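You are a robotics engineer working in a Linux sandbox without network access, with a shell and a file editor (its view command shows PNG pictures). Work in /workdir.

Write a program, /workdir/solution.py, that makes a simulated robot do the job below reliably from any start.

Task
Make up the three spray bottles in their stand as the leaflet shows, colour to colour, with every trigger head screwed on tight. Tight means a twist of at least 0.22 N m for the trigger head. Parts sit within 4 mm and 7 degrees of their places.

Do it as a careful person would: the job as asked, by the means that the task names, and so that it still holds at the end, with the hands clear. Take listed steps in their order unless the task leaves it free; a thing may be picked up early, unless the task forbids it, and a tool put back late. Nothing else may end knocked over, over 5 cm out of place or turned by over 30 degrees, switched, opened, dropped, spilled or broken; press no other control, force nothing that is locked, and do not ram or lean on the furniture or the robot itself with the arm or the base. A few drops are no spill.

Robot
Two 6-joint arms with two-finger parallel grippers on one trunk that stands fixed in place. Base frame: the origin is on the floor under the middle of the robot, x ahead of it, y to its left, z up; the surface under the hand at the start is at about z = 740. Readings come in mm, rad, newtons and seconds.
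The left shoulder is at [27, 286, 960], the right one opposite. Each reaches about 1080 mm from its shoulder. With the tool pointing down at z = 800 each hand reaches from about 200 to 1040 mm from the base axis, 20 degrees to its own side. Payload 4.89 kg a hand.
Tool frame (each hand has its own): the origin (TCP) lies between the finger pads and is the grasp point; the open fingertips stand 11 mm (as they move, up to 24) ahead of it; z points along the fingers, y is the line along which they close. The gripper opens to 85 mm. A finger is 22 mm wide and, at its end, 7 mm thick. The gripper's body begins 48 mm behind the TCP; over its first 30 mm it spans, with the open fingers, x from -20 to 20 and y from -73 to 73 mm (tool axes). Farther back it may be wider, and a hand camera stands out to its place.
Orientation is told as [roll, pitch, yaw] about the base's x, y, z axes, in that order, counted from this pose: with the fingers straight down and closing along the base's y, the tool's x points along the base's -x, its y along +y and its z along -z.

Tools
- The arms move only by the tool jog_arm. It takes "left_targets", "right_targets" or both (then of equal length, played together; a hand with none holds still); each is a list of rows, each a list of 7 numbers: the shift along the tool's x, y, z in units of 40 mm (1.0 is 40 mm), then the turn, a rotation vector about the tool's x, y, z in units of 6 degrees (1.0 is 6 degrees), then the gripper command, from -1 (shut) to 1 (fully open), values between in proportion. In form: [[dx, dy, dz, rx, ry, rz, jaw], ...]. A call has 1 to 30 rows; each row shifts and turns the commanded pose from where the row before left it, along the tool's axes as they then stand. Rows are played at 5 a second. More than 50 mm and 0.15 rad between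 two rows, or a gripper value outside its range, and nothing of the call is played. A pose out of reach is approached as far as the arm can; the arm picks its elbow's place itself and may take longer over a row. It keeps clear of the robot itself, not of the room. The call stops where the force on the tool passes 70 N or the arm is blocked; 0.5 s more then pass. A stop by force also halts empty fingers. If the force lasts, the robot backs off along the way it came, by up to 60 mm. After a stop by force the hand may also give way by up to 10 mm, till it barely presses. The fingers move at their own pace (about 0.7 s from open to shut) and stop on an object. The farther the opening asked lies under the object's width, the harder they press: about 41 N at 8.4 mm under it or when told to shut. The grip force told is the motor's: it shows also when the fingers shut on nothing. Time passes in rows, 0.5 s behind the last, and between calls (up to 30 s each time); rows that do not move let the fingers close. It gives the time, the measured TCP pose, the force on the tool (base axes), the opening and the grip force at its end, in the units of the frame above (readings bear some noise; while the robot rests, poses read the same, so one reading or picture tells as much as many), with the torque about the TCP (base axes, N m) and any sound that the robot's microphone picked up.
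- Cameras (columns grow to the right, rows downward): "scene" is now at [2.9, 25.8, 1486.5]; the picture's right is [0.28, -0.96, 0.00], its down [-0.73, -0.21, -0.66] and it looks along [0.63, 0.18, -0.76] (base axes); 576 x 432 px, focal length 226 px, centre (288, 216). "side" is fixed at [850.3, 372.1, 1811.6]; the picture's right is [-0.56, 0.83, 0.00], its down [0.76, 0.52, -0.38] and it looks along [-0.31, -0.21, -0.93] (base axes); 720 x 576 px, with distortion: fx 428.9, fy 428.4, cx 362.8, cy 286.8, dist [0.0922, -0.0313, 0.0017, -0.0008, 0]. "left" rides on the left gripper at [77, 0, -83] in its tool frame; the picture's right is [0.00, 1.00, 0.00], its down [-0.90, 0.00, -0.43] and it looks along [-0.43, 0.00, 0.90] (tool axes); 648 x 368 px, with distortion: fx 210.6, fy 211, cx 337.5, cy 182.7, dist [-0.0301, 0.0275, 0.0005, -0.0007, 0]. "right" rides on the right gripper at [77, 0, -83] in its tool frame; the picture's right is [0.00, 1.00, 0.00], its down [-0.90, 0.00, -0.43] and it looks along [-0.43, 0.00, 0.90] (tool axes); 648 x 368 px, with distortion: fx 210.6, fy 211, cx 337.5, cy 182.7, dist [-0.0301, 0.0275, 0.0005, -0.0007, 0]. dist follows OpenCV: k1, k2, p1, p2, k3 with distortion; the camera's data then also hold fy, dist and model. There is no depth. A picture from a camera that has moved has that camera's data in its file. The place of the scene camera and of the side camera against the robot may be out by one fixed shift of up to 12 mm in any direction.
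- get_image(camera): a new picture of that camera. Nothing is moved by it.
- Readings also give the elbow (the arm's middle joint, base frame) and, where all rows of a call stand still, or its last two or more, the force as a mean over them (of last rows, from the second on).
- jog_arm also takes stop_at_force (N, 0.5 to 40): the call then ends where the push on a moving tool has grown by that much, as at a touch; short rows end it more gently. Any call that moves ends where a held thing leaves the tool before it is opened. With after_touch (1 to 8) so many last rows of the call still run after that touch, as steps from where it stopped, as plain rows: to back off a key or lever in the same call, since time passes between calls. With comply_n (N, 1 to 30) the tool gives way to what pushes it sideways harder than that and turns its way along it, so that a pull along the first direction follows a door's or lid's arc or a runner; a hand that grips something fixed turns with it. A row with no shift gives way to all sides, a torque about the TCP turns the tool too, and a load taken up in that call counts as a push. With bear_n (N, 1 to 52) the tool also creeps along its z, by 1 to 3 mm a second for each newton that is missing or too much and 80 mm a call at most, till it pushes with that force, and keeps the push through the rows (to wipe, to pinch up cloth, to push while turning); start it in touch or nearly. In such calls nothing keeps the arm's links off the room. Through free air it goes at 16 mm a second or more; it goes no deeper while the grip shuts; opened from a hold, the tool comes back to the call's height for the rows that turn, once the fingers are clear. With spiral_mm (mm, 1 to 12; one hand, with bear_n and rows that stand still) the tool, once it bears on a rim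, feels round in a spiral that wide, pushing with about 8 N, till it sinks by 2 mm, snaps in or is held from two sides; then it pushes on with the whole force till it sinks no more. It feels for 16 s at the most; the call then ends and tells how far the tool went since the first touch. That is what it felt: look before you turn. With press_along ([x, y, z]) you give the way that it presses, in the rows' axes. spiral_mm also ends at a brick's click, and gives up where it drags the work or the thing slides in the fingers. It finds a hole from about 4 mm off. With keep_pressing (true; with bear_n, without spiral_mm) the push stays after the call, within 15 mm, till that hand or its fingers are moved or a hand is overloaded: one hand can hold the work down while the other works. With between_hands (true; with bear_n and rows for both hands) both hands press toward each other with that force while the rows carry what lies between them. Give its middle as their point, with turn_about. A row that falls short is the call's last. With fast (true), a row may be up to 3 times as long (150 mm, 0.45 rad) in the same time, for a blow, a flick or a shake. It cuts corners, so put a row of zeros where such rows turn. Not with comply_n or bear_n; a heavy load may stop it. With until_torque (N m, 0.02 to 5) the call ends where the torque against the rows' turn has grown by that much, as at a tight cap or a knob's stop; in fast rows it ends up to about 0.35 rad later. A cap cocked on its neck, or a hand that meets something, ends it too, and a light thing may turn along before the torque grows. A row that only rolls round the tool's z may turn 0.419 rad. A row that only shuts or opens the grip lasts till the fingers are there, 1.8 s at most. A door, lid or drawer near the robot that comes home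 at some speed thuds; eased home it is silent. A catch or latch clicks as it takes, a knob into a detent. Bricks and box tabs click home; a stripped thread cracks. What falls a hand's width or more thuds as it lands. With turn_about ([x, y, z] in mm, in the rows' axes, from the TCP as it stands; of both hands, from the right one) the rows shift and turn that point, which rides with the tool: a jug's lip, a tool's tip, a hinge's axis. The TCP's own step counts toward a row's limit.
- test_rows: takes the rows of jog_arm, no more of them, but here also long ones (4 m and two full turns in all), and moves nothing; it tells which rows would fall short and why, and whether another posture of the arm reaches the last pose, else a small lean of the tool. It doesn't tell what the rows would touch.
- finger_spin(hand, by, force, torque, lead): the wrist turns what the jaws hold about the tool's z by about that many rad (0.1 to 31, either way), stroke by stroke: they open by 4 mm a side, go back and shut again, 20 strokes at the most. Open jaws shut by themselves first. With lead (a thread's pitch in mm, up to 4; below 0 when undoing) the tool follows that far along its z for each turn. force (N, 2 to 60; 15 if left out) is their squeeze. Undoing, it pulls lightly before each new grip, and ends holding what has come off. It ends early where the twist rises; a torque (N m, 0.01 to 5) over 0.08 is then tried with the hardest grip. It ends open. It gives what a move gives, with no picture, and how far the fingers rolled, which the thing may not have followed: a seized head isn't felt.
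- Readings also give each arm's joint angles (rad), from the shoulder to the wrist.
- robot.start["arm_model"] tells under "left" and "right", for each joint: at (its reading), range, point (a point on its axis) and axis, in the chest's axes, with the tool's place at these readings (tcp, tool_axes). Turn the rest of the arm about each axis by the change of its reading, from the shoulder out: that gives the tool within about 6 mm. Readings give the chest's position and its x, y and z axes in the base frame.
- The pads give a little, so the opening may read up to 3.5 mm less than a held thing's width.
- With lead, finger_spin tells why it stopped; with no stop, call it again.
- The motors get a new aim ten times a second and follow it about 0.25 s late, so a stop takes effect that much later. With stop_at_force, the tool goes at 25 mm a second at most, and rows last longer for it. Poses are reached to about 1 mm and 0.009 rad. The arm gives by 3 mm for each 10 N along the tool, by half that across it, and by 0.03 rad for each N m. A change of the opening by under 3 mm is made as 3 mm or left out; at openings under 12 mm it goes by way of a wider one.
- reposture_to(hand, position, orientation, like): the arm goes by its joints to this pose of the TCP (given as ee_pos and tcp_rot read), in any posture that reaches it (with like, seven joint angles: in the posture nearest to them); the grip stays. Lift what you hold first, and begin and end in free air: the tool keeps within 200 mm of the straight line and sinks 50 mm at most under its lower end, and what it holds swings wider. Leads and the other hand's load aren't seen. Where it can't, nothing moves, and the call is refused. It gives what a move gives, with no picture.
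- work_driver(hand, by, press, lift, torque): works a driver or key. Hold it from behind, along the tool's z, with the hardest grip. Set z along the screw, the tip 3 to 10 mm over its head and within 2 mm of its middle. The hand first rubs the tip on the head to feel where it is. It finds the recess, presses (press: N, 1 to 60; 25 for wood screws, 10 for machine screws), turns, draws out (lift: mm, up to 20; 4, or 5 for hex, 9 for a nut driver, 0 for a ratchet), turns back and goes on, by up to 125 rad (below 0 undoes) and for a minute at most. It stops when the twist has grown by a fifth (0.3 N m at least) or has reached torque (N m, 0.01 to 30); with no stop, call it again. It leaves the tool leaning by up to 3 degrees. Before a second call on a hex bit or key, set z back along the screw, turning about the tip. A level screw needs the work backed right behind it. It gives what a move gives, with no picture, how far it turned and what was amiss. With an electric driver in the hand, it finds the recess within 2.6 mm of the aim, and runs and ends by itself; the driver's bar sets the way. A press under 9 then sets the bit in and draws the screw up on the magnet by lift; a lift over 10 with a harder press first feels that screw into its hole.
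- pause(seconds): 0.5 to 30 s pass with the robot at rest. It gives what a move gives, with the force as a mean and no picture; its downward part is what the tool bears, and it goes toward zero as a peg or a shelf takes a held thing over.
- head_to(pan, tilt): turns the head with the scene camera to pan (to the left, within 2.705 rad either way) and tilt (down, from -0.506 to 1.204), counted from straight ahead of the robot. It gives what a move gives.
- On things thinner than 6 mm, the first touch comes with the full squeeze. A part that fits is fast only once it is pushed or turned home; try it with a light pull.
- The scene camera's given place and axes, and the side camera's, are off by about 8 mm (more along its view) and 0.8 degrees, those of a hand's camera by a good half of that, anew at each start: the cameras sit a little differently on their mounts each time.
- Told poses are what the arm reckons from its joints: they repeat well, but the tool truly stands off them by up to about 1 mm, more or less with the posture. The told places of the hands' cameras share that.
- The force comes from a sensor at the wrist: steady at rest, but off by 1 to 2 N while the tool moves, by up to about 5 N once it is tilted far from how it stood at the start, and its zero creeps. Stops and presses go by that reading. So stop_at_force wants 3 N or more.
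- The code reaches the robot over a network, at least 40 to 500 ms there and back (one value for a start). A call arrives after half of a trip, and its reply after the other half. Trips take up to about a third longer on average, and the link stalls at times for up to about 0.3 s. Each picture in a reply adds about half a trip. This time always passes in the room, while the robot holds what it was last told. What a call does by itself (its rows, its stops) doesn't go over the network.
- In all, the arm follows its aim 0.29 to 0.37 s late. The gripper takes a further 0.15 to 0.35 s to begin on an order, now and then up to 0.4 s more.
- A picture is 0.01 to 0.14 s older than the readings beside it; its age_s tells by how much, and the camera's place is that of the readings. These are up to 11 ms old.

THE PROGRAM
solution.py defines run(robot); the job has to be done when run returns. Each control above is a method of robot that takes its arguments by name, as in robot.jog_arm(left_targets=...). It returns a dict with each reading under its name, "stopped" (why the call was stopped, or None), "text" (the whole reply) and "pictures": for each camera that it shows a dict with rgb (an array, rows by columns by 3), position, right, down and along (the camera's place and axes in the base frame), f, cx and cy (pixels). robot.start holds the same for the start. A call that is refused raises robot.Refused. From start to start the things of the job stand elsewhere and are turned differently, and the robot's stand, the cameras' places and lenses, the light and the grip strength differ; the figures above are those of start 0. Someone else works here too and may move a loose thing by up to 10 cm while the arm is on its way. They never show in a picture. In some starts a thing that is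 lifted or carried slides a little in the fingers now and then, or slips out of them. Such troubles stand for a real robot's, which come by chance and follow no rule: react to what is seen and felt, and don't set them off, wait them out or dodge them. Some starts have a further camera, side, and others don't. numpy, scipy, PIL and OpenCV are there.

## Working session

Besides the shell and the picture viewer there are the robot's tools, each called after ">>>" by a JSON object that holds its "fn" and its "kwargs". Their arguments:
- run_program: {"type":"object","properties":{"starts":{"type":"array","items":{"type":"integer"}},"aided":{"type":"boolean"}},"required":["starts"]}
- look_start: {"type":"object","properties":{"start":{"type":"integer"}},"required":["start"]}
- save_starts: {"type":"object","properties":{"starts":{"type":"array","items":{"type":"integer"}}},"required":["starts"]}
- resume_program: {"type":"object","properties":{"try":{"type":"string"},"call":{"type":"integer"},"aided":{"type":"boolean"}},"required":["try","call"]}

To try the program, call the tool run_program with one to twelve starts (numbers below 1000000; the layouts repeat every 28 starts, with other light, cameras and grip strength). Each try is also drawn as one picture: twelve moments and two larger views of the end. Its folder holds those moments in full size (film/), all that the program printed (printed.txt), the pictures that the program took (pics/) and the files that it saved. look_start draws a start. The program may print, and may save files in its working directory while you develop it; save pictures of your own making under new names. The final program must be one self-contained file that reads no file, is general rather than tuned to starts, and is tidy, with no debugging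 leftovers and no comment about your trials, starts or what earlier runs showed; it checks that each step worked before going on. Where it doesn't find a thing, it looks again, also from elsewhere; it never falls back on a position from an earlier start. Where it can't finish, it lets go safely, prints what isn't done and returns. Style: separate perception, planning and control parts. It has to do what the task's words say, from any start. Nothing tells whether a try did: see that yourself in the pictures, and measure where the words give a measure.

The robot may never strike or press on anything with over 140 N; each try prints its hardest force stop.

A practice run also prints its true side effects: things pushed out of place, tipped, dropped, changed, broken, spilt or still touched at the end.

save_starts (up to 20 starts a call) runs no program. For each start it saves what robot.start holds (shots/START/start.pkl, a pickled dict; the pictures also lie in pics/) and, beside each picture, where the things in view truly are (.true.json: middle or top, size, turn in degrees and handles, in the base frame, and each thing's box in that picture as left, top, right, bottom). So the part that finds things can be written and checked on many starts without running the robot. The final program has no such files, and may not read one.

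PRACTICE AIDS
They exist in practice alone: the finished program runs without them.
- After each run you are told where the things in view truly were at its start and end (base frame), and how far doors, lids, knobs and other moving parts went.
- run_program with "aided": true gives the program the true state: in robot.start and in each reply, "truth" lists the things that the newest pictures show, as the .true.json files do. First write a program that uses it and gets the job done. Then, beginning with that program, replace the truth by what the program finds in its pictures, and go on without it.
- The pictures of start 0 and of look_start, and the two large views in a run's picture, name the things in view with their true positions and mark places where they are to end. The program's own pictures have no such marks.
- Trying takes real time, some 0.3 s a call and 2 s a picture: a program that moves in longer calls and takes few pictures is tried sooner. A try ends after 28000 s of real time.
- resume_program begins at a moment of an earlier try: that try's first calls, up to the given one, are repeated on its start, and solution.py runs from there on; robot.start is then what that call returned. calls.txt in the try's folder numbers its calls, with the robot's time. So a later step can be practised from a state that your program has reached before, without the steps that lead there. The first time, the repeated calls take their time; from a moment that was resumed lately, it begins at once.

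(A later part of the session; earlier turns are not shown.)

```bash
cd /workdir/dev; sed -n 1,330p p3_perception.py
```

```text
# ======================================================================================
# Perception
# ======================================================================================

class Camera:
    """A hand camera: its lens, its colour balance, and how it really sits on its mount."""

    def __init__(self, picture):
        self.size = picture["rgb"].shape[1::-1]
        self.lens = np.array([[picture["f"], 0, picture["cx"] - 0.5], [0, picture["fy"], picture["cy"] - 0.5], [0, 0, 1]])
        self.maps = cv2.initUndistortRectifyMap(self.lens, np.array(picture["dist"], float), None, self.lens,
                                                self.size, cv2.CV_32FC1)
        self.field = cv2.remap(np.ones(self.size[::-1], np.float32), *self.maps, cv2.INTER_LINEAR) > 0.99
        self.mount = None
        self.correction = np.eye(4)
        self.gain = np.ones(3, np.float32)

    def rays(self, pixels):
        return np.c_[pixels, np.ones(len(pixels))] @ np.linalg.inv(self.lens).T

    def calibrate(self, views):
        """Finds the mount's error from features that the views share, and balances the colours."""
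        sift, matcher = cv2.SIFT_create(1200, contrastThreshold=0.02), cv2.BFMatcher()
        features = []
        for view in views:
            points, marks = sift.detectAndCompute(view.grey, view.clear.astype(np.uint8))
            features.append((unit(self.rays(np.array([point.pt for point in points]) - 0.25)), marks))
        pairs = [(i, j, *features[i][0][best.queryIdx], *features[j][0][best.trainIdx])
                 for i, j in itertools.combinations(range(len(views)), 2) if gap(views[i].told, views[j].told)[0] > 60
                 for best, second in matcher.knnMatch(features[i][1], features[j][1], k=2)
                 if best.distance < 0.75 * second.distance]
        pairs, told = np.array(pairs), np.array([view.told for view in views])

        def misses(error, pairs):
            poses = told @ shift(*error[:3]) @ turn(*error[3:] / 20)
            first, second = poses[pairs[:, 0].astype(int)], poses[pairs[:, 1].astype(int)]
            a = np.einsum("nij,nj->ni", first[:, :3, :3], pairs[:, 2:5])
            b = np.einsum("nij,nj->ni", second[:, :3, :3], pairs[:, 5:])
            line = unit(second[:, :3, 3] - first[:, :3, 3])
            across_a, across_b = np.cross(line, a), np.cross(line, b)
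            return self.lens[0, 0] * (across_a * b).sum(1) / np.sqrt((across_a ** 2 + across_b ** 2).sum(1))

        error = np.zeros(6)
        for gate, scale in (8, 1.5), (2, 0.4), (1, 0.25):
            kept = pairs[np.abs(misses(error, pairs)) < gate]
            error = least_squares(lambda e: np.r_[misses(e, kept), 0.02 * e], error, loss="cauchy", f_scale=scale).x
        self.correction = shift(*error[:3]) @ turn(*error[3:] / 20)
        self.mount = np.mean([inverse(view.tool) @ view.told for view in views], axis=0)

        pixels = np.vstack([view.raw[view.clear][::17] for view in views]).astype(np.float32) + 1
        level = pixels.mean(1)
        pale = pixels[(np.ptp(pixels, axis=1) < 0.22 * level) & (level > np.median(level)) & (pixels.max(1) < 245)]
        tint = np.median(pale / pale.mean(1, keepdims=True), axis=0)
        self.gain = 1 / (tint * np.percentile(level, 90))


class View:
    """A picture without distortion, with the pose of its camera and of the tool."""

    def __init__(self, camera, picture, tool, opening):
        self.camera, self.tool = camera, tool
        self.raw = cv2.remap(picture["rgb"], *camera.maps, cv2.INTER_CUBIC)
        self.grey = cv2.cvtColor(self.raw, cv2.COLOR_RGB2GRAY)
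        axes = np.column_stack([picture["right"], picture["down"], picture["along"]])
        self.told = shift(*picture["position"])
        self.told[:3, :3] = Rotation.from_matrix(axes).as_matrix()
        self.opening = round(opening)
        self.settle()

    def settle(self):
        """Takes over the camera's calibration."""
        if self.camera.mount is not None:
            self.tool = self.told @ inverse(self.camera.mount)
        self.pose = self.told @ self.camera.correction
        self.eye = self.pose[:3, 3]
        self.matrix = self.camera.lens @ inverse(self.pose)[:3]
        self.rgb = self.raw.astype(np.float32) * self.camera.gain
        self.maps = {}
        border = 12 if self.camera.mount is None else 2
        self.clear = self.camera.field & ~self.cover(gripper_shape(self.opening), self.tool, border)
        self.framed = np.pad(self.clear, 1)

    def without(self, shape, grasp):
        """The same picture, leaving out what a held thing covers."""
        view = copy.copy(self)
        view.clear = self.clear & ~self.cover(shape, self.tool @ inverse(grasp), 3)
        view.framed, view.maps = np.pad(view.clear, 1), {}
        return view

    def from_tool(self):
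        """The same picture, with all poses told in the tool's frame."""
        view = copy.copy(self)
        view.tool, view.pose, view.matrix = np.eye(4), inverse(self.tool) @ self.pose, self.matrix @ self.tool
        view.eye = view.pose[:3, 3]
        return view

    def project(self, points):
        """Pixels of points, and their depths."""
        image = points @ self.matrix[:, :3].T + self.matrix[:, 3]
        return image[..., :2] / np.maximum(image[..., 2:], 1.0), image[..., 2]

    def cover(self, shape, pose, border):
        """The pixels that a thing covers."""
        mask = np.zeros(self.grey.shape, np.uint8)
        pixels = np.clip(self.project(apply(pose, shape.vertices))[0], -3000, 3000)
        for piece in np.split(np.round(pixels).astype(np.int32), shape.starts[1:-1]):
            cv2.fillConvexPoly(mask, cv2.convexHull(piece), 1)
        return cv2.dilate(mask, cv2.getStructuringElement(cv2.MORPH_ELLIPSE, (2 * border + 1,) * 2)) > 0

    def shows(self, pixels):
        """Whether these pixels lie in the picture and clear of the gripper."""
        columns, rows = np.moveaxis(np.round(np.clip(pixels, -1, self.camera.size)).astype(int), -1, 0)
        return self.framed[rows + 1, columns + 1]

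    def likeness(self, colour):
        """How much each pixel is of this colour, from 0 to 1."""
        if colour == "edge":
            smooth = np.log(cv2.GaussianBlur(self.rgb, (0, 0), 0.8) + 0.05)
            steep = np.hypot(cv2.Sobel(smooth, -1, 1, 0), cv2.Sobel(smooth, -1, 0, 1)).max(2) > 0.3
            return cv2.dilate(steep.astype(np.float32), np.ones((3, 3)))
        if colour not in self.maps:
            red, green, blue = np.moveaxis(np.log(cv2.GaussianBlur(self.rgb, (0, 0), 0.6) + 0.05), -1, 0)
            top, bottom = np.maximum.reduce([red, green, blue]), np.minimum.reduce([red, green, blue])
            measure, low, high = {
                "red": (red - np.maximum(green, blue) - np.abs(green - blue), 0.15, 0.55),
                "green": (green - (red + blue) / 2 - np.maximum(np.abs(red - blue) - 0.5, 0), 0.21, 0.43),
                "blue": (np.minimum(blue - (red + green) / 2, 2.5 * (blue - green)), 0.3, 0.65),
                "yellow": (np.minimum(np.minimum(red, green) - blue, 1.6 - 2 * np.abs(red - green - 0.15)), 0.4, 0.9),
                "white": (bottom - np.maximum(top - bottom - 0.1, 0), -1.1, 0.3),
                "black": (-top, 0.7, 1.5)}[colour]
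            self.maps[colour] = np.clip((measure - low) / (high - low), 0, 1).astype(np.float32)
        return self.maps[colour]

    def flattened(self, colour, plane, size):
        """A colour's weighted likeness, and the weight, laid on a plane: 4 x 3, from cells to space."""
        if (colour, "weighted") not in self.maps:
            rays = self.camera.rays(np.indices(self.camera.size).reshape(2, -1).T) @ self.pose[:3, :3].T
            weight = np.clip(-unit(rays)[:, 2], 0, 1).reshape(self.camera.size).T ** 2 * self.clear
            self.maps[colour, "weighted"] = np.dstack([self.likeness(colour) * weight, weight]).astype(np.float32)
        return cv2.warpPerspective(self.maps[colour, "weighted"], self.matrix @ plane, size,
                                   flags=cv2.INTER_LINEAR | cv2.WARP_INVERSE_MAP)


def sample(image, pixels):
    """The image at these places between its pixels; they come as rows by columns by 2."""
    return cv2.remap(image, pixels.astype(np.float32), None, cv2.INTER_LINEAR, borderMode=cv2.BORDER_REPLICATE)


def contour(shape, pose, view, spacing=2.0):
    """The borders of a thing's colours in a view: points in space, pixels, outward normals, colours."""
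    corners = apply(pose, shape.vertices)
    pixels, depths = view.project(corners)
    low, high = pixels.min(0) - 2, pixels.max(0) + 2
    if depths.min() < 15 or (high < 0).any() or (low > view.camera.size).any():
        return None
    zoom = min(4.0, 400 / (high - low).max())
    canvas = np.zeros(((high - low) * zoom + 2).astype(int)[::-1], np.uint8)
    codes = np.unique(shape.colours, return_inverse=True)[1] + 1
    sides = []
    for piece in np.argsort(-np.linalg.norm(apply(pose, shape.middles) - view.eye, axis=1)):
        if shape.colours[piece]:
            first, last = shape.starts[piece:piece + 2]
            hull = cv2.convexHull(pixels[first:last].astype(np.float32), returnPoints=False)[:, 0] + first
            cv2.fillConvexPoly(canvas, ((pixels[hull] - low) * zoom * 16).astype(np.int32), int(codes[piece]), shift=4)
            sides.append(np.stack([hull, np.roll(hull, -1), np.full(len(hull), piece)], 1))
    start, end, pieces = np.vstack(sides).T
    runs = pixels[end] - pixels[start]
    lengths = np.cumsum(np.linalg.norm(runs, axis=1))
    stations = np.interp(np.arange(0.5, lengths[-1], spacing), np.r_[0, lengths], np.arange(len(lengths) + 1))
    side, share = stations.astype(int), stations[:, None] % 1
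    points = corners[start[side]] * (1 - share) + corners[end[side]] * share
    spots, normals = view.project(points)[0], unit(runs[side, ::-1] * (1, -1))

    def painted(offset):
        columns, rows = np.round((spots + offset * normals - low) * zoom).astype(int).T
        return canvas[rows, columns] == codes[pieces[side]]

    colours = shape.colours[pieces[side]]
    seen = painted(-0.8) & ~painted(0.8) & ~painted(1.6) & view.shows(spots) & (colours != "hidden")
    return (points[seen], spots[seen], normals[seen], colours[seen]) if seen.sum() > 7 else None


def find_edges(view, spots, normals, colours, reach):
    """For each contour point, how far along its normal the fitting edge lies, and how well it fits."""
    steps = np.arange(-2 * reach - 4, 2 * reach + 5) / 2
    lines = spots[:, None] + steps[None, :, None] * normals[:, None]
    rgb = sample(view.rgb, lines)
    change = np.linalg.norm(rgb[:, 5:-1] - rgb[:, 1:-5], axis=2)
    before, peak, after = change[:, :-2], change[:, 1:-1], change[:, 2:]
    match = np.zeros_like(peak)
    for colour in set(colours):
        likeness = sample(view.likeness(colour), lines[colours == colour])
        inner, outer = np.maximum(likeness[:, :-8], likeness[:, 2:-6]), likeness[:, 8:]
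        if colour == "white":
            match[colours == colour] = np.clip(4 * inner - 1, 0, 1) * np.where(inner > outer, 0.7, 0.45)
        else:
            match[colours == colour] = np.clip(2 * (inner - outer), 0, 1)
    quality = match * np.clip(peak / 0.15, 0, 1) * (peak >= before) * (peak > after)
    best = (quality * np.exp(-0.5 * (steps[4:-4] / reach) ** 2) * peak ** 0.25).argmax(1)
    rows = np.arange(len(best))
    before, peak, after = before[rows, best], peak[rows, best], after[rows, best]
    offsets = steps[4:-4][best] + 0.25 * np.clip((after - before) / np.maximum(2 * peak - before - after, 1e-6), -1, 1)
    return offsets, quality[rows, best] * view.shows(spots + offsets[:, None] * normals)


FREE = (30, 30, 30, 20, 20, 20)


def fit(shape, guess, views, play=FREE, reaches=(6, 4, 3, 2, 2, 2), axes=np.eye(3), pivot=None):
    """Moves a shape till its contours lie on the edges in the views. Gives the pose and how well it fits.

    The play tells how far it may shift along the axes (mm) and turn about them (degrees).
    """
    pose, moved = guess, np.zeros(6)
    centre = apply(guess, shape.middle) if pivot is None else np.array(pivot, float)
    stiffness = 1 / np.array(play, float) ** 2
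    for reach in reaches:
        normal, pull, marks = np.diag(stiffness), -stiffness * moved, []
        for view in views:
            seen = contour(shape, pose, view, spacing=max(2.0, reach * 0.7))
            if seen is None:
                continue
            points, spots, normals, colours = seen
            offsets, quality = find_edges(view, spots, normals, colours, reach)
            slopes = normals @ view.matrix[:2, :3] - np.outer((normals * spots).sum(1), view.matrix[2, :3])
            slopes /= view.project(points)[1][:, None]
            rates = np.c_[slopes @ axes, np.cross(points - centre, slopes) @ axes * DEG]
            weights = quality / (1 + (offsets / (reach * 0.45)) ** 2) * min(1.0, 50 / len(spots)) * 4 / reach ** 2
            normal, pull = normal + (rates.T * weights) @ rates, pull + (rates.T * weights) @ offsets
            marks.append((np.mean(quality * np.exp(-0.5 * (offsets / 0.8) ** 2)), len(spots)))
        if not marks:
            return guess, 0.0
        step = np.linalg.solve(normal, pull) * (1.3 if reach > 2 else 1.0)
        pose = shift(*(centre + axes @ step[:3])) @ turn(*(axes @ step[3:])) @ shift(*-centre) @ pose
        centre, moved = centre + axes @ step[:3], moved + step
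    marks, counts = np.array(marks).T
    return pose, np.average(marks, weights=counts * (marks + 0.2))


def nearest_views(views, point, count):
    """The views that show this point best."""
    def remoteness(view):
        pixel, depth = view.project(np.asarray(point))
        return np.linalg.norm(view.eye - point) ** 2 / max(depth, 1) + 1e4 * (depth < 20 or not view.shows(pixel))
    return sorted(views, key=remoteness)[:count]


class Volume:
    """A lattice over a part of the table: for each point, how much the views show one colour there."""

    STEP, LAYER = 3.0, 6.0

    def __init__(self, views, low, high):
        self.views, self.low = views, np.array(low, float)
        self.size = tuple(((np.array(high) - low) / self.STEP).astype(int))
        self.layers = {}

    def layer(self, colour, level):
        if (colour, level) not in self.layers:
            plane = np.array([[self.STEP, 0, self.low[0]], [0, self.STEP, self.low[1]],
                              [0, 0, TABLE + level * self.LAYER], [0, 0, 1]])
            total = np.zeros(self.size[::-1] + (2,), np.float32)
            for view in self.views:
                total += view.flattened(colour, plane, self.size)
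            self.layers[colour, level] = total[..., 0] / (total[..., 1] + 0.05)
        return self.layers[colour, level]

    def mean(self, colour, points):
        """The mean over a set of points, for each place on the table that the set can be shifted to."""
        total = np.zeros(self.size[::-1], np.float32)
        for x, y, level in np.round((points - TABLE * UP) / (self.STEP, self.STEP, self.LAYER)).astype(int):
            (width, height), layer = self.size, self.layer(colour, level)
            total[max(-y, 0):height - max(y, 0), max(-x, 0):width - max(x, 0)] += \
                layer[max(y, 0):height - max(-y, 0), max(x, 0):width - max(-x, 0)]
        return total / len(points)

    def search(self, part, count=6):
        """Poses of a part, the likeliest first: its colour shows within it, and not round it."""
        inside, around = part.template()
        found = []
        for rest in part.rests():
            shell = apply(rest, around)
            scores = self.mean(part.colour, apply(rest, inside)) - self.mean(part.colour, shell[shell[:, 2] > TABLE - 3])
            rows, columns = np.nonzero((scores == cv2.dilate(scores, np.ones((11, 11)))) & (scores > 0.4 * scores.max()))
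            for index in np.argsort(-scores[rows, columns])[:count]:
                place = self.low + self.STEP * np.array([columns[index], rows[index]])
                found.append((scores[rows[index], columns[index]], shift(*place) @ rest))
        return [pose for _, pose in sorted(found, key=lambda entry: -entry[0])]


def resting(shape, tilt, yaws, height=4.0):
    """Poses of a thing that rests over the origin with this tilt, at each of the yaws."""
    middle = apply(tilt, shape.middle)
    rest = shift(-middle[0], -middle[1], TABLE + height - apply(tilt, shape.vertices)[:, 2].min()) @ tilt
    return [turn(z=yaw) @ rest for yaw in yaws]


def stereo(first, second):
    """Points on the edges that two neighbouring views share, and for each the vector by which it may be off."""
    lens, size = first.camera.lens, first.camera.size
    span = np.linalg.norm(second.eye - first.eye)
    across = (second.eye - first.eye) / span
    down = unit(np.cross(first.pose[:3, 2], across))
    axes = np.column_stack([across, down, np.cross(across, down)])
    corners = first.camera.rays(block((0, size[0]), (0, size[1]), (0,))[:, :2]) @ first.pose[:3, :3].T @ axes
    corners = np.clip(corners[:, :2] / np.maximum(corners[:, 2:], 0.1), -1.5, 1.5) * lens[0, 0]
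    low, high = corners.min(0) - (100, 0), corners.max(0)
    flat = np.array([[lens[0, 0], 0, -low[0]], [0, lens[0, 0], -low[1]], [0, 0, 1]])
    left, right = (cv2.warpPerspective(
        np.dstack([cv2.GaussianBlur(view.rgb, (0, 0), 0.7) * 160, view.clear]).astype(np.float32),
        lens @ view.pose[:3, :3].T @ axes @ np.linalg.inv(flat), tuple((high - low).astype(int)),
        flags=cv2.INTER_LINEAR | cv2.WARP_INVERSE_MAP) for view in (first, second))
    matcher = cv2.StereoSGBM_create(4, 96, 5, P1=600, P2=3000, disp12MaxDiff=1, preFilterCap=31, uniquenessRatio=12,
                                    speckleWindowSize=40, speckleRange=1)
    offsets = matcher.compute(*(np.clip(image[..., :3], 0, 255).astype(np.uint8) for image in (left, right))) / 16
    slopes = cv2.Sobel(left[..., :3], -1, 1, 0) / 8
    steepness = np.abs(slopes).max(2)
    strongest = cv2.dilate(np.maximum(steepness, np.abs(cv2.Sobel(left[..., :3], -1, 0, 1)).max(2) / 8), np.ones((15, 15)))
    ridge = (steepness >= cv2.dilate(steepness, np.ones((1, 3)))) & (steepness > np.maximum(3, 0.33 * strongest))
    rows, columns = np.nonzero(ridge & (offsets > 6))
    patches = np.c_[columns, rows][:, None] + block(range(-2, 3), range(-1, 2), (0,))[:, :2]
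    patches, offsets = patches[:30000], offsets[rows, columns][:30000]
    seen, slopes = sample(left, patches), sample(slopes, patches)
    energy = (slopes ** 2).sum((1, 2))
    for _ in range(3):
        other = sample(right, patches - offsets[:, None, None] * (1, 0))
        differences = (other - seen)[..., :3]
        differences -= differences.mean(1, keepdims=True)
```

```bash
cd /workdir/dev; sed -n 331,630p p3_perception.py; cat wrap.py rp.py exp.py build.sh
```

```text
        offsets = offsets + np.clip((differences * slopes).sum((1, 2)) / energy * 1.3, -0.5, 0.5)
    doubt = np.sqrt((differences ** 2).sum((1, 2)) / energy)
    good = (doubt < 0.5) & (np.minimum(seen, other)[..., 3].min(1) > 0.99)
    depths = lens[0, 0] * span / offsets[good]
    rays = np.c_[patches[good].mean(1), np.ones(good.sum())] @ np.linalg.inv(flat).T @ axes.T
    return first.eye + rays * depths[:, None], rays * (depths / offsets[good] * (0.15 + doubt[good]))[:, None]


def relief(triplets):
    """Points on what stands on the table, each seen by two pairs of views or more, with their error vectors."""
    clouds = []
    for first, second in (pair for triplet in triplets for pair in itertools.combinations(triplet, 2)):
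        points, errors = stereo(first, second)
        doubts, heights = np.linalg.norm(errors, axis=1), points[:, 2] - TABLE
        kept = (heights > 2 + 1.3 * doubts) & (heights < 300) & (doubts < 16) & (points[:, 0] > TABLE_EDGE)
        clouds.append(np.c_[points, errors][kept])
    found = np.vstack(clouds)
    support = sum(cKDTree(cloud[:, :3]).query(found[:, :3], k=[2], distance_upper_bound=5)[0][:, 0] < 5 for cloud in clouds)
    return thinned(found[support > 1], 2.5)


def read_marks(pose, views):
    """The stand's pose with the marked side as its front, the colours from left to right, and how sure that is."""
    readings = []
    for front in (pose, pose @ turn(z=180)):
        scores = np.zeros((3, 3))
        for pocket, x in enumerate(POCKETS):
            mark = apply(front, block(x + np.arange(-18, 19, 6), (-28,), (23, 26, 29)))
            wall = apply(front, block((x - 33, x + 33), (-28,), (23, 29)))
            total, weights = np.zeros(3), 1e-6
            for view in views:
                spots, beside = view.project(mark)[0], view.project(wall)[0]
                sight = view.eye - mark.mean(0)
                height = -unit(sight) @ front[:3, 1] * 20 * view.camera.lens[0, 0] / np.linalg.norm(sight)
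                if height > 2 and view.shows(np.vstack([spots, beside])).all():
                    weight = (height / 5) ** 2 * sample(view.likeness("black"), beside[None]).mean() ** 2
                    levels = np.log(np.median(sample(view.rgb, spots[None])[0], axis=0)[[0, 2, 1]] + 0.02)
                    total += weight * np.clip((1.5 * (levels - levels.mean()) - 0.35) / 0.2, -1, 1)
                    weights += weight
            scores[pocket] = total / max(weights, 1.0)
        for order in itertools.permutations(range(3)):
            as_in_leaflet = 1.5 * (order == (0, 1, 2))
            readings.append((scores[range(3), order].sum() + as_in_leaflet, front, [COLOURS[i] for i in order]))
    readings.sort(key=lambda reading: -reading[0])
    return readings[0][1], readings[0][2], readings[0][0] - readings[1][0]


class Part:
    """One of the things of the job. Its pose is None while it isn't known; a head is turned so far down its thread."""

    def __init__(self, kind, colour, shape):
        self.kind, self.colour, self.shape = kind, colour, shape
        self.name = f"{colour} {kind}" if colour in COLOURS else kind
        self.pose = None
        self.last_seen = np.array([520, 150, TABLE])
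        self.seat = None
        self.turned = 0.0
        self.rounds = 0
        self.done = False
        self.troubles = 0

    def lose(self, near):
        self.pose, self.seat, self.last_seen = None, None, np.array(near)

    @property
    def middle(self):
        return apply(self.pose, self.shape.middle)

    def rests(self):
        """The ways in which it can stand or lie."""
        yaws = np.arange(0, 360, 15)
        ways = {"stand": [(turn(), np.arange(0, 180, 5))],
                "bottle": [(turn(), yaws[:12]), (turn(x=90), yaws), (turn(y=90), yaws)],
                "collar": [(turn(), [0]), (turn(x=90), yaws[:12:2])],
                "tube": [(turn(x=86.4), np.arange(0, 360, 4))],
                "head": [(turn(y=tilt), yaws) for tilt in (0, 94, -94, 180)]}[self.kind]
        return [pose for tilt, angles in ways for pose in resting(self.shape, tilt, angles, 4 * (self.kind != "stand"))]

    def template(self):
        """Points within its coloured pieces, and points just round them."""
        lattice = np.random.default_rng(0).permutation(self.shape.lattice(self.shape.radius / 40 + 0.6, border=10))
        distances = self.shape.distances(lattice)[:, self.shape.colours == self.colour].min(1)
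        labelled = (self.kind == "bottle") & (np.abs(lattice[:, 2] - 63) < 30)
        return lattice[(distances < -0.5) & ~labelled][:90], lattice[np.abs(distances - 7) < 2][:150]


class Scene:
    """What the robot knows of the table: the parts, points on everything else, and bare spots."""

    AREA = (150, -560), (1000, 950)
    GOOD = {"stand": 0.5, "bottle": 0.42, "collar": 0.52, "tube": 0.28, "head": 0.4}
    FAIR = {"stand": 0.3, "bottle": 0.25, "collar": 0.25, "tube": 0.15, "head": 0.22}

    def __init__(self):
        self.stand = Part("stand", "black", STAND)
        self.bottles = {colour: Part("bottle", colour, BOTTLES[colour]) for colour in COLOURS}
        self.heads = {colour: Part("head", colour, HEADS[colour]) for colour in COLOURS}
        self.collars = [Part("collar", "yellow", COLLAR) for _ in COLOURS]
        self.tubes = [Part("tube", "white", TUBE) for _ in COLOURS]
        self.parts = [self.stand, *self.bottles.values(), *self.heads.values(), *self.collars, *self.tubes]
        self.clutter = np.zeros((0, 6))
        self.spots = np.zeros((0, 3))

    def take_in(self, triplets, parts, area=AREA):
        """Notes what stands on the table, and looks there for these parts."""
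        views = [triplet[0] for triplet in triplets] if len(triplets) > 1 else triplets[0]
        self.clutter = np.vstack([self.clutter, relief(triplets)])
        self.sift_clutter()
        volume = Volume(views, *area)
        for part in parts:
            if self.search(part, views, volume):
                self.sift_clutter()

    def apart(self, points, border):
        """Which of these points lie farther than the border from every part."""
        free = np.ones(len(points), bool)
        for part in self.parts:
            if part.pose is not None:
                near = np.flatnonzero(np.linalg.norm(points - part.middle, axis=1) < part.shape.radius + border)
                free[near] &= part.shape.distances(apply(inverse(part.pose), points[near])).min(1) > border
        return free

    def sift_clutter(self):
        """Drops the points that, within their errors, lie on a part, and the lone ones."""
        for share in (0, 1, -1, 2, -2, 3, -3, 4, -4):
            self.clutter = self.clutter[self.apart(self.clutter[:, :3] + share * self.clutter[:, 3:], 5)]
        points = self.clutter[:, :3]
        self.clutter = self.clutter[cKDTree(points).query_ball_point(points, 10, return_length=True) > 3]

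    def find_spots(self, views):
        """Places between the parts where the table shows no edge: x, y and the bare radius."""
        low, size = np.array(self.AREA[0]), tuple(np.subtract(self.AREA[1], self.AREA[0]) // 3)
        plane = np.array([[3, 0, low[0]], [0, 3, low[1]], [0, 0, TABLE + 3], [0, 0, 1]])
        total = sum(view.flattened("edge", plane, size) for view in views)
        bare = ndimage.distance_transform_edt(total[..., 0] < 0.55 * total[..., 1]) * 3
        known = np.vstack([part.middle[:2] for part in self.parts if part.pose is not None])
        sides = ConvexHull(np.vstack([known, known.mean(0) + block((-20, 20), (-20, 20), (0,))[:, :2]])).equations
        rows, columns = np.nonzero(bare[::7, ::7] > 20)
        spots = np.c_[low + 21 * np.c_[columns, rows], bare[7 * rows, 7 * columns]]
        self.spots = spots[(spots[:, :2] @ sides[:, :2].T + sides[:, 2]).max(1) < spots[:, 2]]

    def flanges(self):
        """Poses of upright tubes under small, lone clusters of points at about a tube's height."""
        tops = self.clutter[np.abs(self.clutter[:, 2] - TABLE - 168) < 18, :3]
        tall = cKDTree(self.clutter[self.clutter[:, 2] > TABLE + 110, :2])
        for _ in range(8):
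            if len(tops):
                inner, outer = (tall.query_ball_point(tops[:, :2], radius, return_length=True) for radius in (19, 50))
                cluster = np.linalg.norm(tops[:, :2] - tops[np.argmax(4 * inner - 3 * outer), :2], axis=1) < 30
                yield shift(*np.median(tops[cluster], axis=0) - 160 * UP)
                tops = tops[~cluster]

    def search(self, part, views, volume):
        """Looks for a part anywhere in a volume. Tells whether it is found."""
        if part.kind == "tube" and self.choose(part, views, self.flanges()):
            return True
        guesses = volume.search(part)
        if part is self.stand and part.pose is not None:
            guesses = [guess @ turn(z=180 * (guess[:3, 0] @ part.pose[:3, 0] < 0)) for guess in guesses]
        return self.choose(part, views, guesses)

    def choose(self, part, views, guesses, tries=None):
        """Takes the guess that fits best, if it fits well, doesn't float and no other part is there."""
        def underside(pose):
            return apply(pose, part.shape.vertices)[:, 2].min()

        places, best = [], (None, self.GOOD[part.kind])
        tries = tries or (2 if part.kind in ("stand", "collar") else 6)
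        for guess in guesses:
            middle = apply(guess, part.shape.middle)
            tried = sum(np.linalg.norm(middle - place) < part.shape.radius / 2 + 15 for place in places)
            if tried < tries and len(places) < 42 and self.vacant(part, guess):
                places.append(middle)
                pose, mark = self.match(part, guess, nearest_views(views, middle, 7))
                if mark > best[1] and TABLE - 10 < underside(pose) < underside(guess) + 25 and self.vacant(part, pose):
                    best = pose, mark
        if best[0] is not None:
            self.set_pose(part, shift(z=max(TABLE - underside(best[0]), 0)) @ best[0])
        return best[0] is not None

    def vacant(self, part, pose):
        """Whether no other part of its colour is where this one would be."""
        middle = apply(pose, part.shape.middle)[None]
        return all(other.shape.distances(apply(inverse(other.pose), middle)).min() > 17 for other in self.parts
                   if other is not part and other.pose is not None and other.colour == part.colour and not part.seat)

    def set_pose(self, part, pose):
        """Notes where a part is; what sits on it has gone along."""
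        if part.pose is not None:
            for other in self.parts:
                if other.seat is part:
                    self.set_pose(other, pose @ inverse(part.pose) @ other.pose)
        part.pose = pose

    def match(self, part, guess, views):
        if part.kind == "stand":
            return fit(self.with_load(part), guess, views, (30, 30, 1, 0.1, 0.1, 10))
        if part.kind == "tube" and tilt_of(guess) < 10:
            return fit(part.shape, guess, views, (10, 10, 3, 0.4, 0.4, 1), pivot=apply(guess, (0, 0, 160)))
        pose, mark = fit(part.shape, guess, views)
        if part.kind in ("bottle", "head") and tilt_of(pose) < 8:
            upright = shift(*apply(pose, part.shape.middle)) @ turn(z=yaw_of(pose)) @ shift(*-part.shape.middle)
            upright, level_mark = fit(part.shape, upright, views, (5, 5, 5, 0.01, 0.01, 5), (3, 2, 2))
            if level_mark > mark - 0.15:
                return upright, mark
        return pose, mark

    def look_closely(self, part, triplet):
        """Refines a part's pose, or finds it nearby, and notes what lies round it. Tells whether it is found."""
        middle = part.middle[:2]
        low = (np.linalg.norm(self.clutter[:, :2] - middle, axis=1) < part.shape.radius + 25) & (self.clutter[:, 2] < TABLE + 25)
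        fresh = relief([triplet])
        self.clutter = np.vstack([self.clutter[~low], fresh[np.linalg.norm(fresh[:, :2] - middle, axis=1) < 200]])
        found = self.choose(part, triplet, [part.pose]) or self.search(part, triplet, Volume(triplet, middle - 220, middle + 220))
        self.sift_clutter()
        return found

    def still_there(self, part, view, earlier):
        """Whether a new view shows a part where the earlier ones did; if so, its pose is refined."""
        pose, mark = fit(part.shape, part.pose, [view], (1.5, 1.5, 0.7, 0.5, 0.5, 2), (8, 6, 4, 3, 2, 2))
        if mark < self.FAIR[part.kind] or np.linalg.norm(apply(pose, part.shape.middle) - part.middle) > 3:
            return False
        return self.choose(part, [*earlier, view], [part.pose]) or True

    def with_load(self, part):
        """The shape of a part with what shows of the parts that sit on it."""
        pieces = list(zip(part.shape.colours, part.shape.pieces))
        for other in self.parts:
            if other.seat is part:
                load = TUBE_TOP if other.kind == "tube" else self.with_load(other)
                pieces += zip(load.colours, [apply(inverse(part.pose) @ other.pose, piece) for piece in load.pieces])
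        return Shape(*pieces)

    def sight_seat(self, seat, views):
        """Refines the pose of the stand, or of a bottle in it. Tells whether it is where it was, as far as they show."""
        neck = apply(seat.pose, (0, 0, 150))
        if seat is self.stand:
            pose, mark = fit(STAND, seat.pose, views, (3, 3, 0.5, 0.1, 0.1, 1.5))
        elif any(view.project(neck)[1] > 40 and view.shows(view.project(neck)[0]) for view in views):
            pose, mark = fit(self.with_load(seat), seat.pose, views, (3, 3, 0.7, 0.15, 0.15, 4), pivot=neck)
        else:
            return True
        if mark > 0.3:
            self.set_pose(seat, pose)
        return mark > 0.3

    def sits(self, part, target, views):
        """Whether the views show a part on its seat, in the target's pose."""
        shape = {"collar": COLLAR_ON_NECK, "tube": TUBE_TOP}.get(part.kind, part.shape)
        pose, mark = fit(shape, target, views, (1.5, 1.5, 1, 0.5, 0.5, 3))
        return mark > self.FAIR[part.kind] and np.linalg.norm(apply(pose - target, shape.middle)) < 3.5


def slid(x=0.0, z=0.0, angle=0.0):
    """How a part moves in the tool's frame when it slides between the pads and swings about their middle."""
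    return shift(x, 0, PINCH + z) @ turn(y=angle) @ shift(z=-PINCH)


def tube_grasp(grasp, views):
    """The tool's pose in the frame of the tube that it holds, going by where the thin rod ends in the views."""
    angles = np.arange(-16, 40, 0.25)
    tips = np.array([(slid(angle=angle + 1) @ inverse(grasp))[:3, 3] for angle in angles])
    ridges = []
    for view in views:
        pixels, depths = view.project(apply(view.tool, tips))
        if not view.shows(pixels[np.abs(angles) < 8]).all():
            return grasp
        lines = pixels + block(np.arange(-3, 3.1, 0.5), (0,), (0,))[:, None, :2]
        aside = (2.8 * view.camera.lens[0, 0] / depths + 2.5)[:, None] * (1, 0)
        smooth = np.log(cv2.GaussianBlur(view.rgb, (0, 0), 0.7) + 0.05)
        left, middle, right = (sample(smooth, lines + side * aside) for side in (-1, 0, 1))
        contrast = np.sqrt(np.maximum(((middle - left) * (middle - right)).sum(-1), 0))
        ridges.append(np.clip(contrast / 0.16, 0, 1) * np.clip(2 - np.ptp(middle, axis=-1) / 0.2, 0, 1))
    evidence = np.cumsum(0.8 * np.min(ridges, 0) + 0.3 * np.max(ridges, 0) - 0.32, axis=1).max(0)
    angle = angles[evidence.argmax()]
    return grasp @ inverse(slid(angle=angle)) if evidence.max() > 12 and abs(angle) > 1.2 else grasp


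def held_grasp(part, grasp, views, squash):
    """The tool's pose in the frame of the part that it holds: as it was, unless the views plainly show a slide.

    The squash is the share of its width that the fingers leave to the part.
    """
    if part.kind == "tube":
        return tube_grasp(grasp, views)
    views = [view.from_tool() for view in views]
    pressed = np.diag([1, squash, 1, 1])

    def trial(slide, play):
        guess = slide @ inverse(grasp)
        pose, mark = fit(part.shape, pressed @ guess, views, play, (8, 6, 4, 3, 2, 2, 2), pivot=(0, 0, PINCH))
        return inverse(pose @ inverse(pressed @ guess) @ guess), mark

    kept, mark = trial(slid(), (0.2, 0.2, 0.2, 0.1, 0.2, 0.3))
    sideways = 0.2 if part.kind == "bottle" else 2
    slides = [slid(x, z, angle) for x, z in ((0, 0), (0, 6), (-3 * sideways, 0), (3 * sideways, 0)) for angle in (0, -8, 8)]
    moved, better = max((trial(slide, (sideways, 0.3, 3, 0.3, 4, 0.5)) for slide in slides), key=lambda result: result[1])
    return moved if better > max(mark + 0.12, Scene.GOOD[part.kind]) else kept


# ---- development wrapper (not part of the final program)
import pickle, time, traceback, builtins, os, glob
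np.set_printoptions(suppress=True, linewidth=200, precision=2)
_KEY = {'stand': 'bottle stand', 'collar': 'warning collar', 'tube': 'dip tube', 'head': 'trigger head', 'red': 'washroom refill bottle', 'blue': 'glass refill bottle', 'green': 'counter refill bottle'}
class _D: lines = []; log = []; truth = []; t = 0; echo = False; n = 0
def dbg(*a):
    s = '%d %.0f ' % (_D.n, _D.t) + ' '.join(str(x) for x in a); _D.lines.append(s)
    if _D.echo: builtins.print(s)
def print(*a): dbg('!!', *a); builtins.print(_D.n, *a)
class Rec:
    def __init__(s, robot):
        s.robot, s.start, s.Refused = robot, robot.start, robot.Refused
        _D.log.append(('start', {}, robot.start))
    def __getattr__(s, name):
        def call(**kw):
            try: r = getattr(s.robot, name)(**kw)
            except s.Refused as e:
                _D.log.append((name, kw, str(e))); dbg('REFUSED', name, e); raise
            q = dict(r); q['pictures'] = {k: {a: b for a, b in p.items() if a != 'rgb'} for k, p in (r.get('pictures') or {}).items()}
            _D.log.append((name, kw, q)); _D.t = r.get('t', _D.t); _D.n += 1
            if name == 'get_image': _D.truth = r.get('truth') or []
            if name == 'test_rows' and 'fall short' in r['text']: dbg('test_rows', r['text'][:220].replace('\n', ' '))
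            if name == 'jog_arm':
                side = 'left' if 'left_targets' in kw else 'right'; o = {k: v for k, v in kw.items() if 'targets' not in k and k != 'press_along'}
                if r['stopped'] or r.get('heard') or 'spiral_mm' in o:
                    dbg('  jog', side[0], len(kw[side + '_targets']), o, r[side + '_ee_pos'], 'yaw %.1f' % np.degrees(r[side + '_tcp_rot'][2]), 'F', r[side + '_ft_force'], 'Tz', r[side + '_ft_torque'][2], 'o', r[side + '_opening'], (r['stopped'] or '')[:60], r.get('heard') or '')
            return r
        return call
def _err(part, pose):
    T = [t for t in _D.truth if t['name'] == _KEY.get(part.kind, _KEY.get(part.colour))]
    if pose is None: return 'None'
    m = apply(pose, part.shape.middle); s = '%s y%.0f t%.0f' % (m.round(1), yaw_of(pose), tilt_of(pose))
    if T:
        t = min(T, key=lambda t: np.linalg.norm(m - t['centre'])); s += ' err %s (y%.0f t%.0f)' % ((m - t['centre']).round(1), t['yaw'], t['tilt'])
    return s
def _hook(cls, name, after=None, before=None):
    f = getattr(cls, name)
    def g(*a, **k):
        if before: before(*a, **k)
        r = f(*a, **k)
        if after: after(r, *a, **k)
        return r
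    setattr(cls, name, g)
_fit = fit; _marks = []
def fit(*a, **k):
    r = _fit(*a, **k); _marks.append(r[1]); return r
_clear = lambda *a, **k: _marks.clear()
_mk = lambda: ' '.join('%.2f' % m for m in (_marks if len(_marks) < 5 else [_marks[0], max(_marks)])) + (' (%d fits)' % len(_marks) if len(_marks) > 4 else '')
_hook(Scene, 'look_closely', lambda r, s, p, t: dbg('close', p.name, r, _mk(), _err(p, p.pose)), _clear)
_hook(Scene, 'still_there', lambda r, s, p, v, e: dbg(' still', r, _mk(), _err(p, p.pose)), _clear)
_hook(Scene, 'sight_seat', lambda r, s, p, v: dbg(' seat', p.name, r, _mk(), _err(p, p.pose)), _clear)
_hook(Scene, 'sits', lambda r, s, p, t, v: dbg(' sits', r, _mk(), _err(p, t)), _clear)
_hook(Scene, 'take_in', lambda r, s, *a: dbg('take_in', 'missing', [p.name for p in s.parts if p.pose is None], len(s.clutter)))
_hook(Job, 'read_stand', lambda r, s: dbg('stand', s.pockets, _err(s.scene.stand, s.scene.stand.pose)))
_hook(Job, 'take', None, lambda s, m, v: dbg('PICK', m.part.name, m.arm.side, 'g%d L%.0f cost %.1f' % (GRIPS[m.part.kind].index(m.grip), 180 - tilt_of(m.grasp), m.cost), '->', m.seat.name if m.seat else m.target[:2, 3].round(), 'SLIDE' * (len(m.lift) > 1)))
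_hook(Job, 'put', lambda r, s, m: dbg(' put', 'o %.1f' % m.arm.opening, 'rel target', ((m.arm.pose @ inverse(m.grasp))[:3, 3] - m.target[:3, 3]).round(1)))
_hook(Job, 'find', None, lambda s, p: dbg('FIND', p.name, p.last_seen.round()))
_hook(Job, 'twist', lambda r, s, m, a, *k, **o: dbg('  twist %.1f by %.1f turned %.1f Tz %.3f F %s dz %.1f o %.1f' % (a, r, m.part.turned, m.arm.twisting, m.arm.force, (m.arm.pose @ inverse(m.grasp))[2, 3] - m.part.pose[2, 3], m.arm.opening)))
_hook(Job, 'screw_on', lambda r, s, m: print('SCREWED', m.part.name, 'turned %.1f next %.1f' % (m.part.turned, s.thread_angle), m.part.done, _err(m.part, m.part.pose), _err(m.part.seat, m.part.seat.pose)))
_held, _rm = held_grasp, read_marks
def held_grasp(part, grasp, views, *a):
    _marks.clear(); r = _held(part, grasp, views, *a)
    dbg(' held', _mk(), 'd %s %s %s' % ((inverse(r) @ grasp)[:3, 3].round(1), rotation_between(r, grasp).round(1), _err(part, views[-1].tool @ inverse(r)))); return r
def read_marks(*a):
    r = _rm(*a); dbg('marks', r[1], '%.1f' % r[2]); return r
_run = run
def run(robot):
    t = time.time()
    try: _run(Rec(robot))
    except Exception: print(traceback.format_exc()[-1500:])
    finally:
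        builtins.print('calls', _D.n, 'robot s', round(_D.t), 'real s', round(time.time() - t))
        if not _D.echo:
            open('dbg.txt', 'w').write('\n'.join(_D.lines) + '\n'); pickle.dump(_D.log, open('log.pkl', 'wb'))
from lib import *
class Log:
    def __init__(s,run):
        s.dir=glob.glob(f'/workdir/runs/{run}*')[0]; s.log=pickle.load(open(s.dir+'/log.pkl','rb')); s.start=s.log[0][2]
        s.calls=[e for e in s.log[1:] if not isinstance(e[2],str)]
        files=sorted((f for f in glob.glob(s.dir+'/pics/*.png') if not os.path.basename(f).startswith('000_')),key=lambda f:int(os.path.basename(f).split('_')[0]))
        s.pics=[n+1 for n,e in enumerate(s.calls) if e[0]=='get_image']; s.files=dict(zip(s.pics,files)); assert len(files)==len(s.pics),(len(files),len(s.pics))
        s.cams={k:Camera(s.start['pictures'][k]) for k in ('left','right')}; f=s.dir+'/cal.pkl'
        if os.path.exists(f):
            for k,x in pickle.load(open(f,'rb')).items(): s.cams[k].correction,s.cams[k].gain,s.cams[k].mount=x
        else:
            for k,c in s.cams.items():
                N=[n for n in s.pics if s.calls[n-1][1]['camera']==k][:3*len(SURVEY[k])]; c.calibrate([s.view(n) for i,n in enumerate(N) if i%3<2])
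            pickle.dump({k:(c.correction,c.gain,c.mount) for k,c in s.cams.items()},open(f,'wb'))
    def view(s,n):
        n=max(k for k in s.pics if k<=n); name,kw,r=s.calls[n-1]; side=kw['camera']; p=dict(r['pictures'][side]); p['rgb']=cv2.imread(s.files[n])[:,:,::-1].copy()
        q=next(e[2] for e in s.calls[n-1::-1] if side+'_ee_pos' in e[2])
        v=View(s.cams[side],p,tool_pose(q[side+'_ee_pos'],*np.degrees(q[side+'_tcp_rot'])[::-1]),q[side+'_opening']); v.truth=r.get('truth') or []; v.n=n; return v
    def views(s,a,b): return [s.view(n) for n in s.pics if a<=n<=b]
KEY = {'stand': 'bottle stand', 'collar': 'warning collar', 'tube': 'dip tube', 'head': 'trigger head', 'red': 'washroom refill bottle', 'blue': 'glass refill bottle', 'green': 'counter refill bottle'}
def true_pose(v,key,shape,near=None):
    T=[t for t in v.truth if t['name']==KEY[key]]; t=min(T,key=lambda t:np.linalg.norm(np.subtract(t['centre'],v.tool[:3,3] if near is None else near)))
    return shift(*t['centre'])@turn(z=t['yaw'])@shift(*-shape.middle)
def full(v,things=(),s=1.0,gain=1.0):
    im=cv2.resize((np.clip(v.rgb*gain*.8,0,1)**.8*255).astype(np.uint8),None,fx=s,fy=s,interpolation=cv2.INTER_CUBIC)
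    for shape,pose in things:
        c=contour(shape,pose,v,spacing=5/s)
        if c is not None:
            for q in (c[1]+.5)*s-.5: cv2.circle(im,tuple((q*16).astype(int)),12,(255,0,255),-1,cv2.LINE_AA,4)
    return im

import pickle, glob
def run(robot):
    np.set_printoptions(suppress=True, precision=2)
    now = robot.start
    side = 'left' if now['left_grasp_force'] > 10 else 'right'
    robot.start = pickle.load(open('/workdir/runs/014_start7/log.pkl', 'rb'))[0][2]
    arm = Arm(robot, side); arm.note(now); arm.asked = 14
    xy = arm.pose[:2, 3].copy(); z0 = arm.pose[2, 3]
    def tr():
        T = robot.get_image(camera=side)['truth']
        g = lambda k: min((t for t in T if k in t['name']), key=lambda t: np.linalg.norm(t['centre'][:2] - xy))
        h, b = g('trigger head'), g('refill'); return 'H z%.0f t%d B %s t%d' % (h['centre'][2], h['tilt'], b['centre'], b['tilt'])
    yaw = lambda: yaw_of(arm.pose @ turn(y=180))
    at = lambda a, z, d=(0, 0): tool_pose((*(xy + d), z), a)
    y0 = yaw(); s = 1
    print('start', arm.pose[:3, 3], y0, Planner.twist_room(arm, 1), Planner.twist_room(arm, -1), tr())
    def free():
        p = arm.pose; arm.follow([shift(z=2.5) @ p @ turn(z=-a) for a in (1, 15, 30, 40)]); arm.rise(z0 + 36 - arm.pose[2, 3])
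    free(); print('up', tr())
    def probe(d):
        arm.follow([at(y0, z0 + 18, d)]); F, T = arm.force, arm.torque
        arm.feel_to(at(y0, z0 + 6, d), 4); dz = arm.pose[2, 3] - z0; f, t = arm.force - F, (arm.torque - T) * 1000; o = tr()
        arm.follow([at(y0, z0 + 18, d)])
        print('(%.0f,%.0f) dz %.1f F %s T %s %s' % (*d, dz, f, t, o)); return dz < 8.5
    good = [x for x in (-2, -1, -3, 0, -4, 1, -5, 2, -6) if probe((x, 0))]
    x = np.mean(good) if good else -2
    for y in (0, 1, -1, 2, -2, 3, -3, 4, -4): probe((x, y))
#!/bin/sh
# ./build.sh -> clean solution ; ./build.sh dev -> with recording wrapper
cd /workdir/dev; cat p[0-9]_*.py > ../solution.py; [ "$1" = dev ] && cat wrap.py >> ../solution.py
python -m py_compile ../solution.py && wc -l ../solution.py; rm -rf ../__pycache__
```

```bash
cd /workdir/runs; ls -d 019*; grep -n "PICK .* head" 019_start0/dbg.txt | head -20; awk '$1>=420 && $1<=470' 019_start0/dbg.txt | cut -c1-220
```

```text
019_start0
019_start2
019_start4
019_start5
019_start6
019_start7
95:407 648 PICK green head left g0 L0 cost 0.3 -> green bottle 
105:437 695 PICK green head left g0 L0 cost 0.0 -> green bottle 
113:459 721 PICK green head left g0 L0 cost 0.0 -> green bottle 
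121:481 748 PICK green head left g0 L0 cost 0.0 -> green bottle 
229:632 1000 PICK green head left g0 L0 cost 0.0 -> green bottle 
245:670 1074 PICK green head left g0 L0 cost 0.0 -> green bottle 
265:728 1228 PICK green head left g0 L0 cost 0.0 -> green bottle 
304:836 1473 PICK blue head left g2 L62 cost 3.1 -> blue bottle 
309:856 1493 PICK blue head left g2 L62 cost 2.7 -> blue bottle 
319:886 1538 PICK blue head left g0 L0 cost 0.0 -> blue bottle 
327:908 1567 PICK blue head left g0 L0 cost 0.0 -> blue bottle 
335:930 1594 PICK blue head left g0 L0 cost 0.0 -> blue bottle 
343:952 1621 PICK blue head left g0 L0 cost 0.0 -> blue bottle 
424 680  held 0.27 0.45 (13 fits) d [ 1.  -0.1  1.6] [-0.  -2.3  0. ] [588.  119.2 983.9] y-121 t2 err [ 1.  -1.8 -0.1] (y-121 t0)
424 680  seat green bottle True 0.59 [601.  111.9 839.4] y91 t0 err [-1.  -1.1  0.4] (y89 t0)
426 686   jog l 19 {'stop_at_force': 5.0} [602.4, 111.4, 972.6] yaw -28.8 F [1.1, 0.4, 0.5] Tz 0.02 o 28.1 stopped in row 19 (left hand): the force on the tool changed 
426 686  put o 28.1 rel target [ 1.  -0.2 -0.5]
429 689  sits True 0.60 [587.4 119.2 946.5] y-119 t0 err [ 0.4 -1.8  0.5] (y-119 t0)
437 695 close green head True 0.79 0.76 [587.5 119.4 946.8] y-119 t0 err [ 0.5 -1.6  0.8] (y-119 t0)
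437 695 PICK green head left g0 L0 cost 0.0 -> green bottle 
441 699  still True 0.59 0.73 0.72 [587.5 119.3 946.8] y-119 t0 err [ 0.5 -1.7  0.8] (y-119 t0)
444 705  still True 0.55 0.69 0.67 [587.6 119.3 946.6] y-119 t0 err [ 0.6 -1.7  0.6] (y-119 t0)
447 710  still True 0.50 0.64 0.62 [587.7 119.4 946.3] y-119 t0 err [ 0.7 -1.6  0.3] (y-119 t0)
449 713   jog l 7 {'until_torque': 0.8} [601.7, 111.7, 973.6] yaw -18.9 F [0.4, 0.4, 0.0] Tz -0.15 o 28.3 stopped in row 4 (left hand): the torque grew by the amount  
449 713   twist 48.2 by 10.4 turned 0.0 Tz -0.160 F [0.4 0.4 0. ] dz 2.3 o 28.3
449 713 !! green head: it doesn't turn back; trying again
459 721 close green head True 0.78 0.75 [587.4 116.1 946.9] y-112 t0 err [ 0.4 -0.9  0.9] (y-111 t0)
459 721 PICK green head left g0 L0 cost 0.0 -> green bottle 
463 726  still True 0.59 0.74 0.71 [587.4 116.2 947.1] y-112 t0 err [ 0.4 -0.8  1.1] (y-111 t0)
466 732  still True 0.58 0.69 0.67 [587.5 116.2 946.8] y-112 t0 err [ 0.5 -0.8  0.8] (y-111 t0)
469 737  still True 0.46 0.64 0.61 [587.5 116.2 946.5] y-112 t0 err [ 0.5 -0.8  0.5] (y-111 t0)
```

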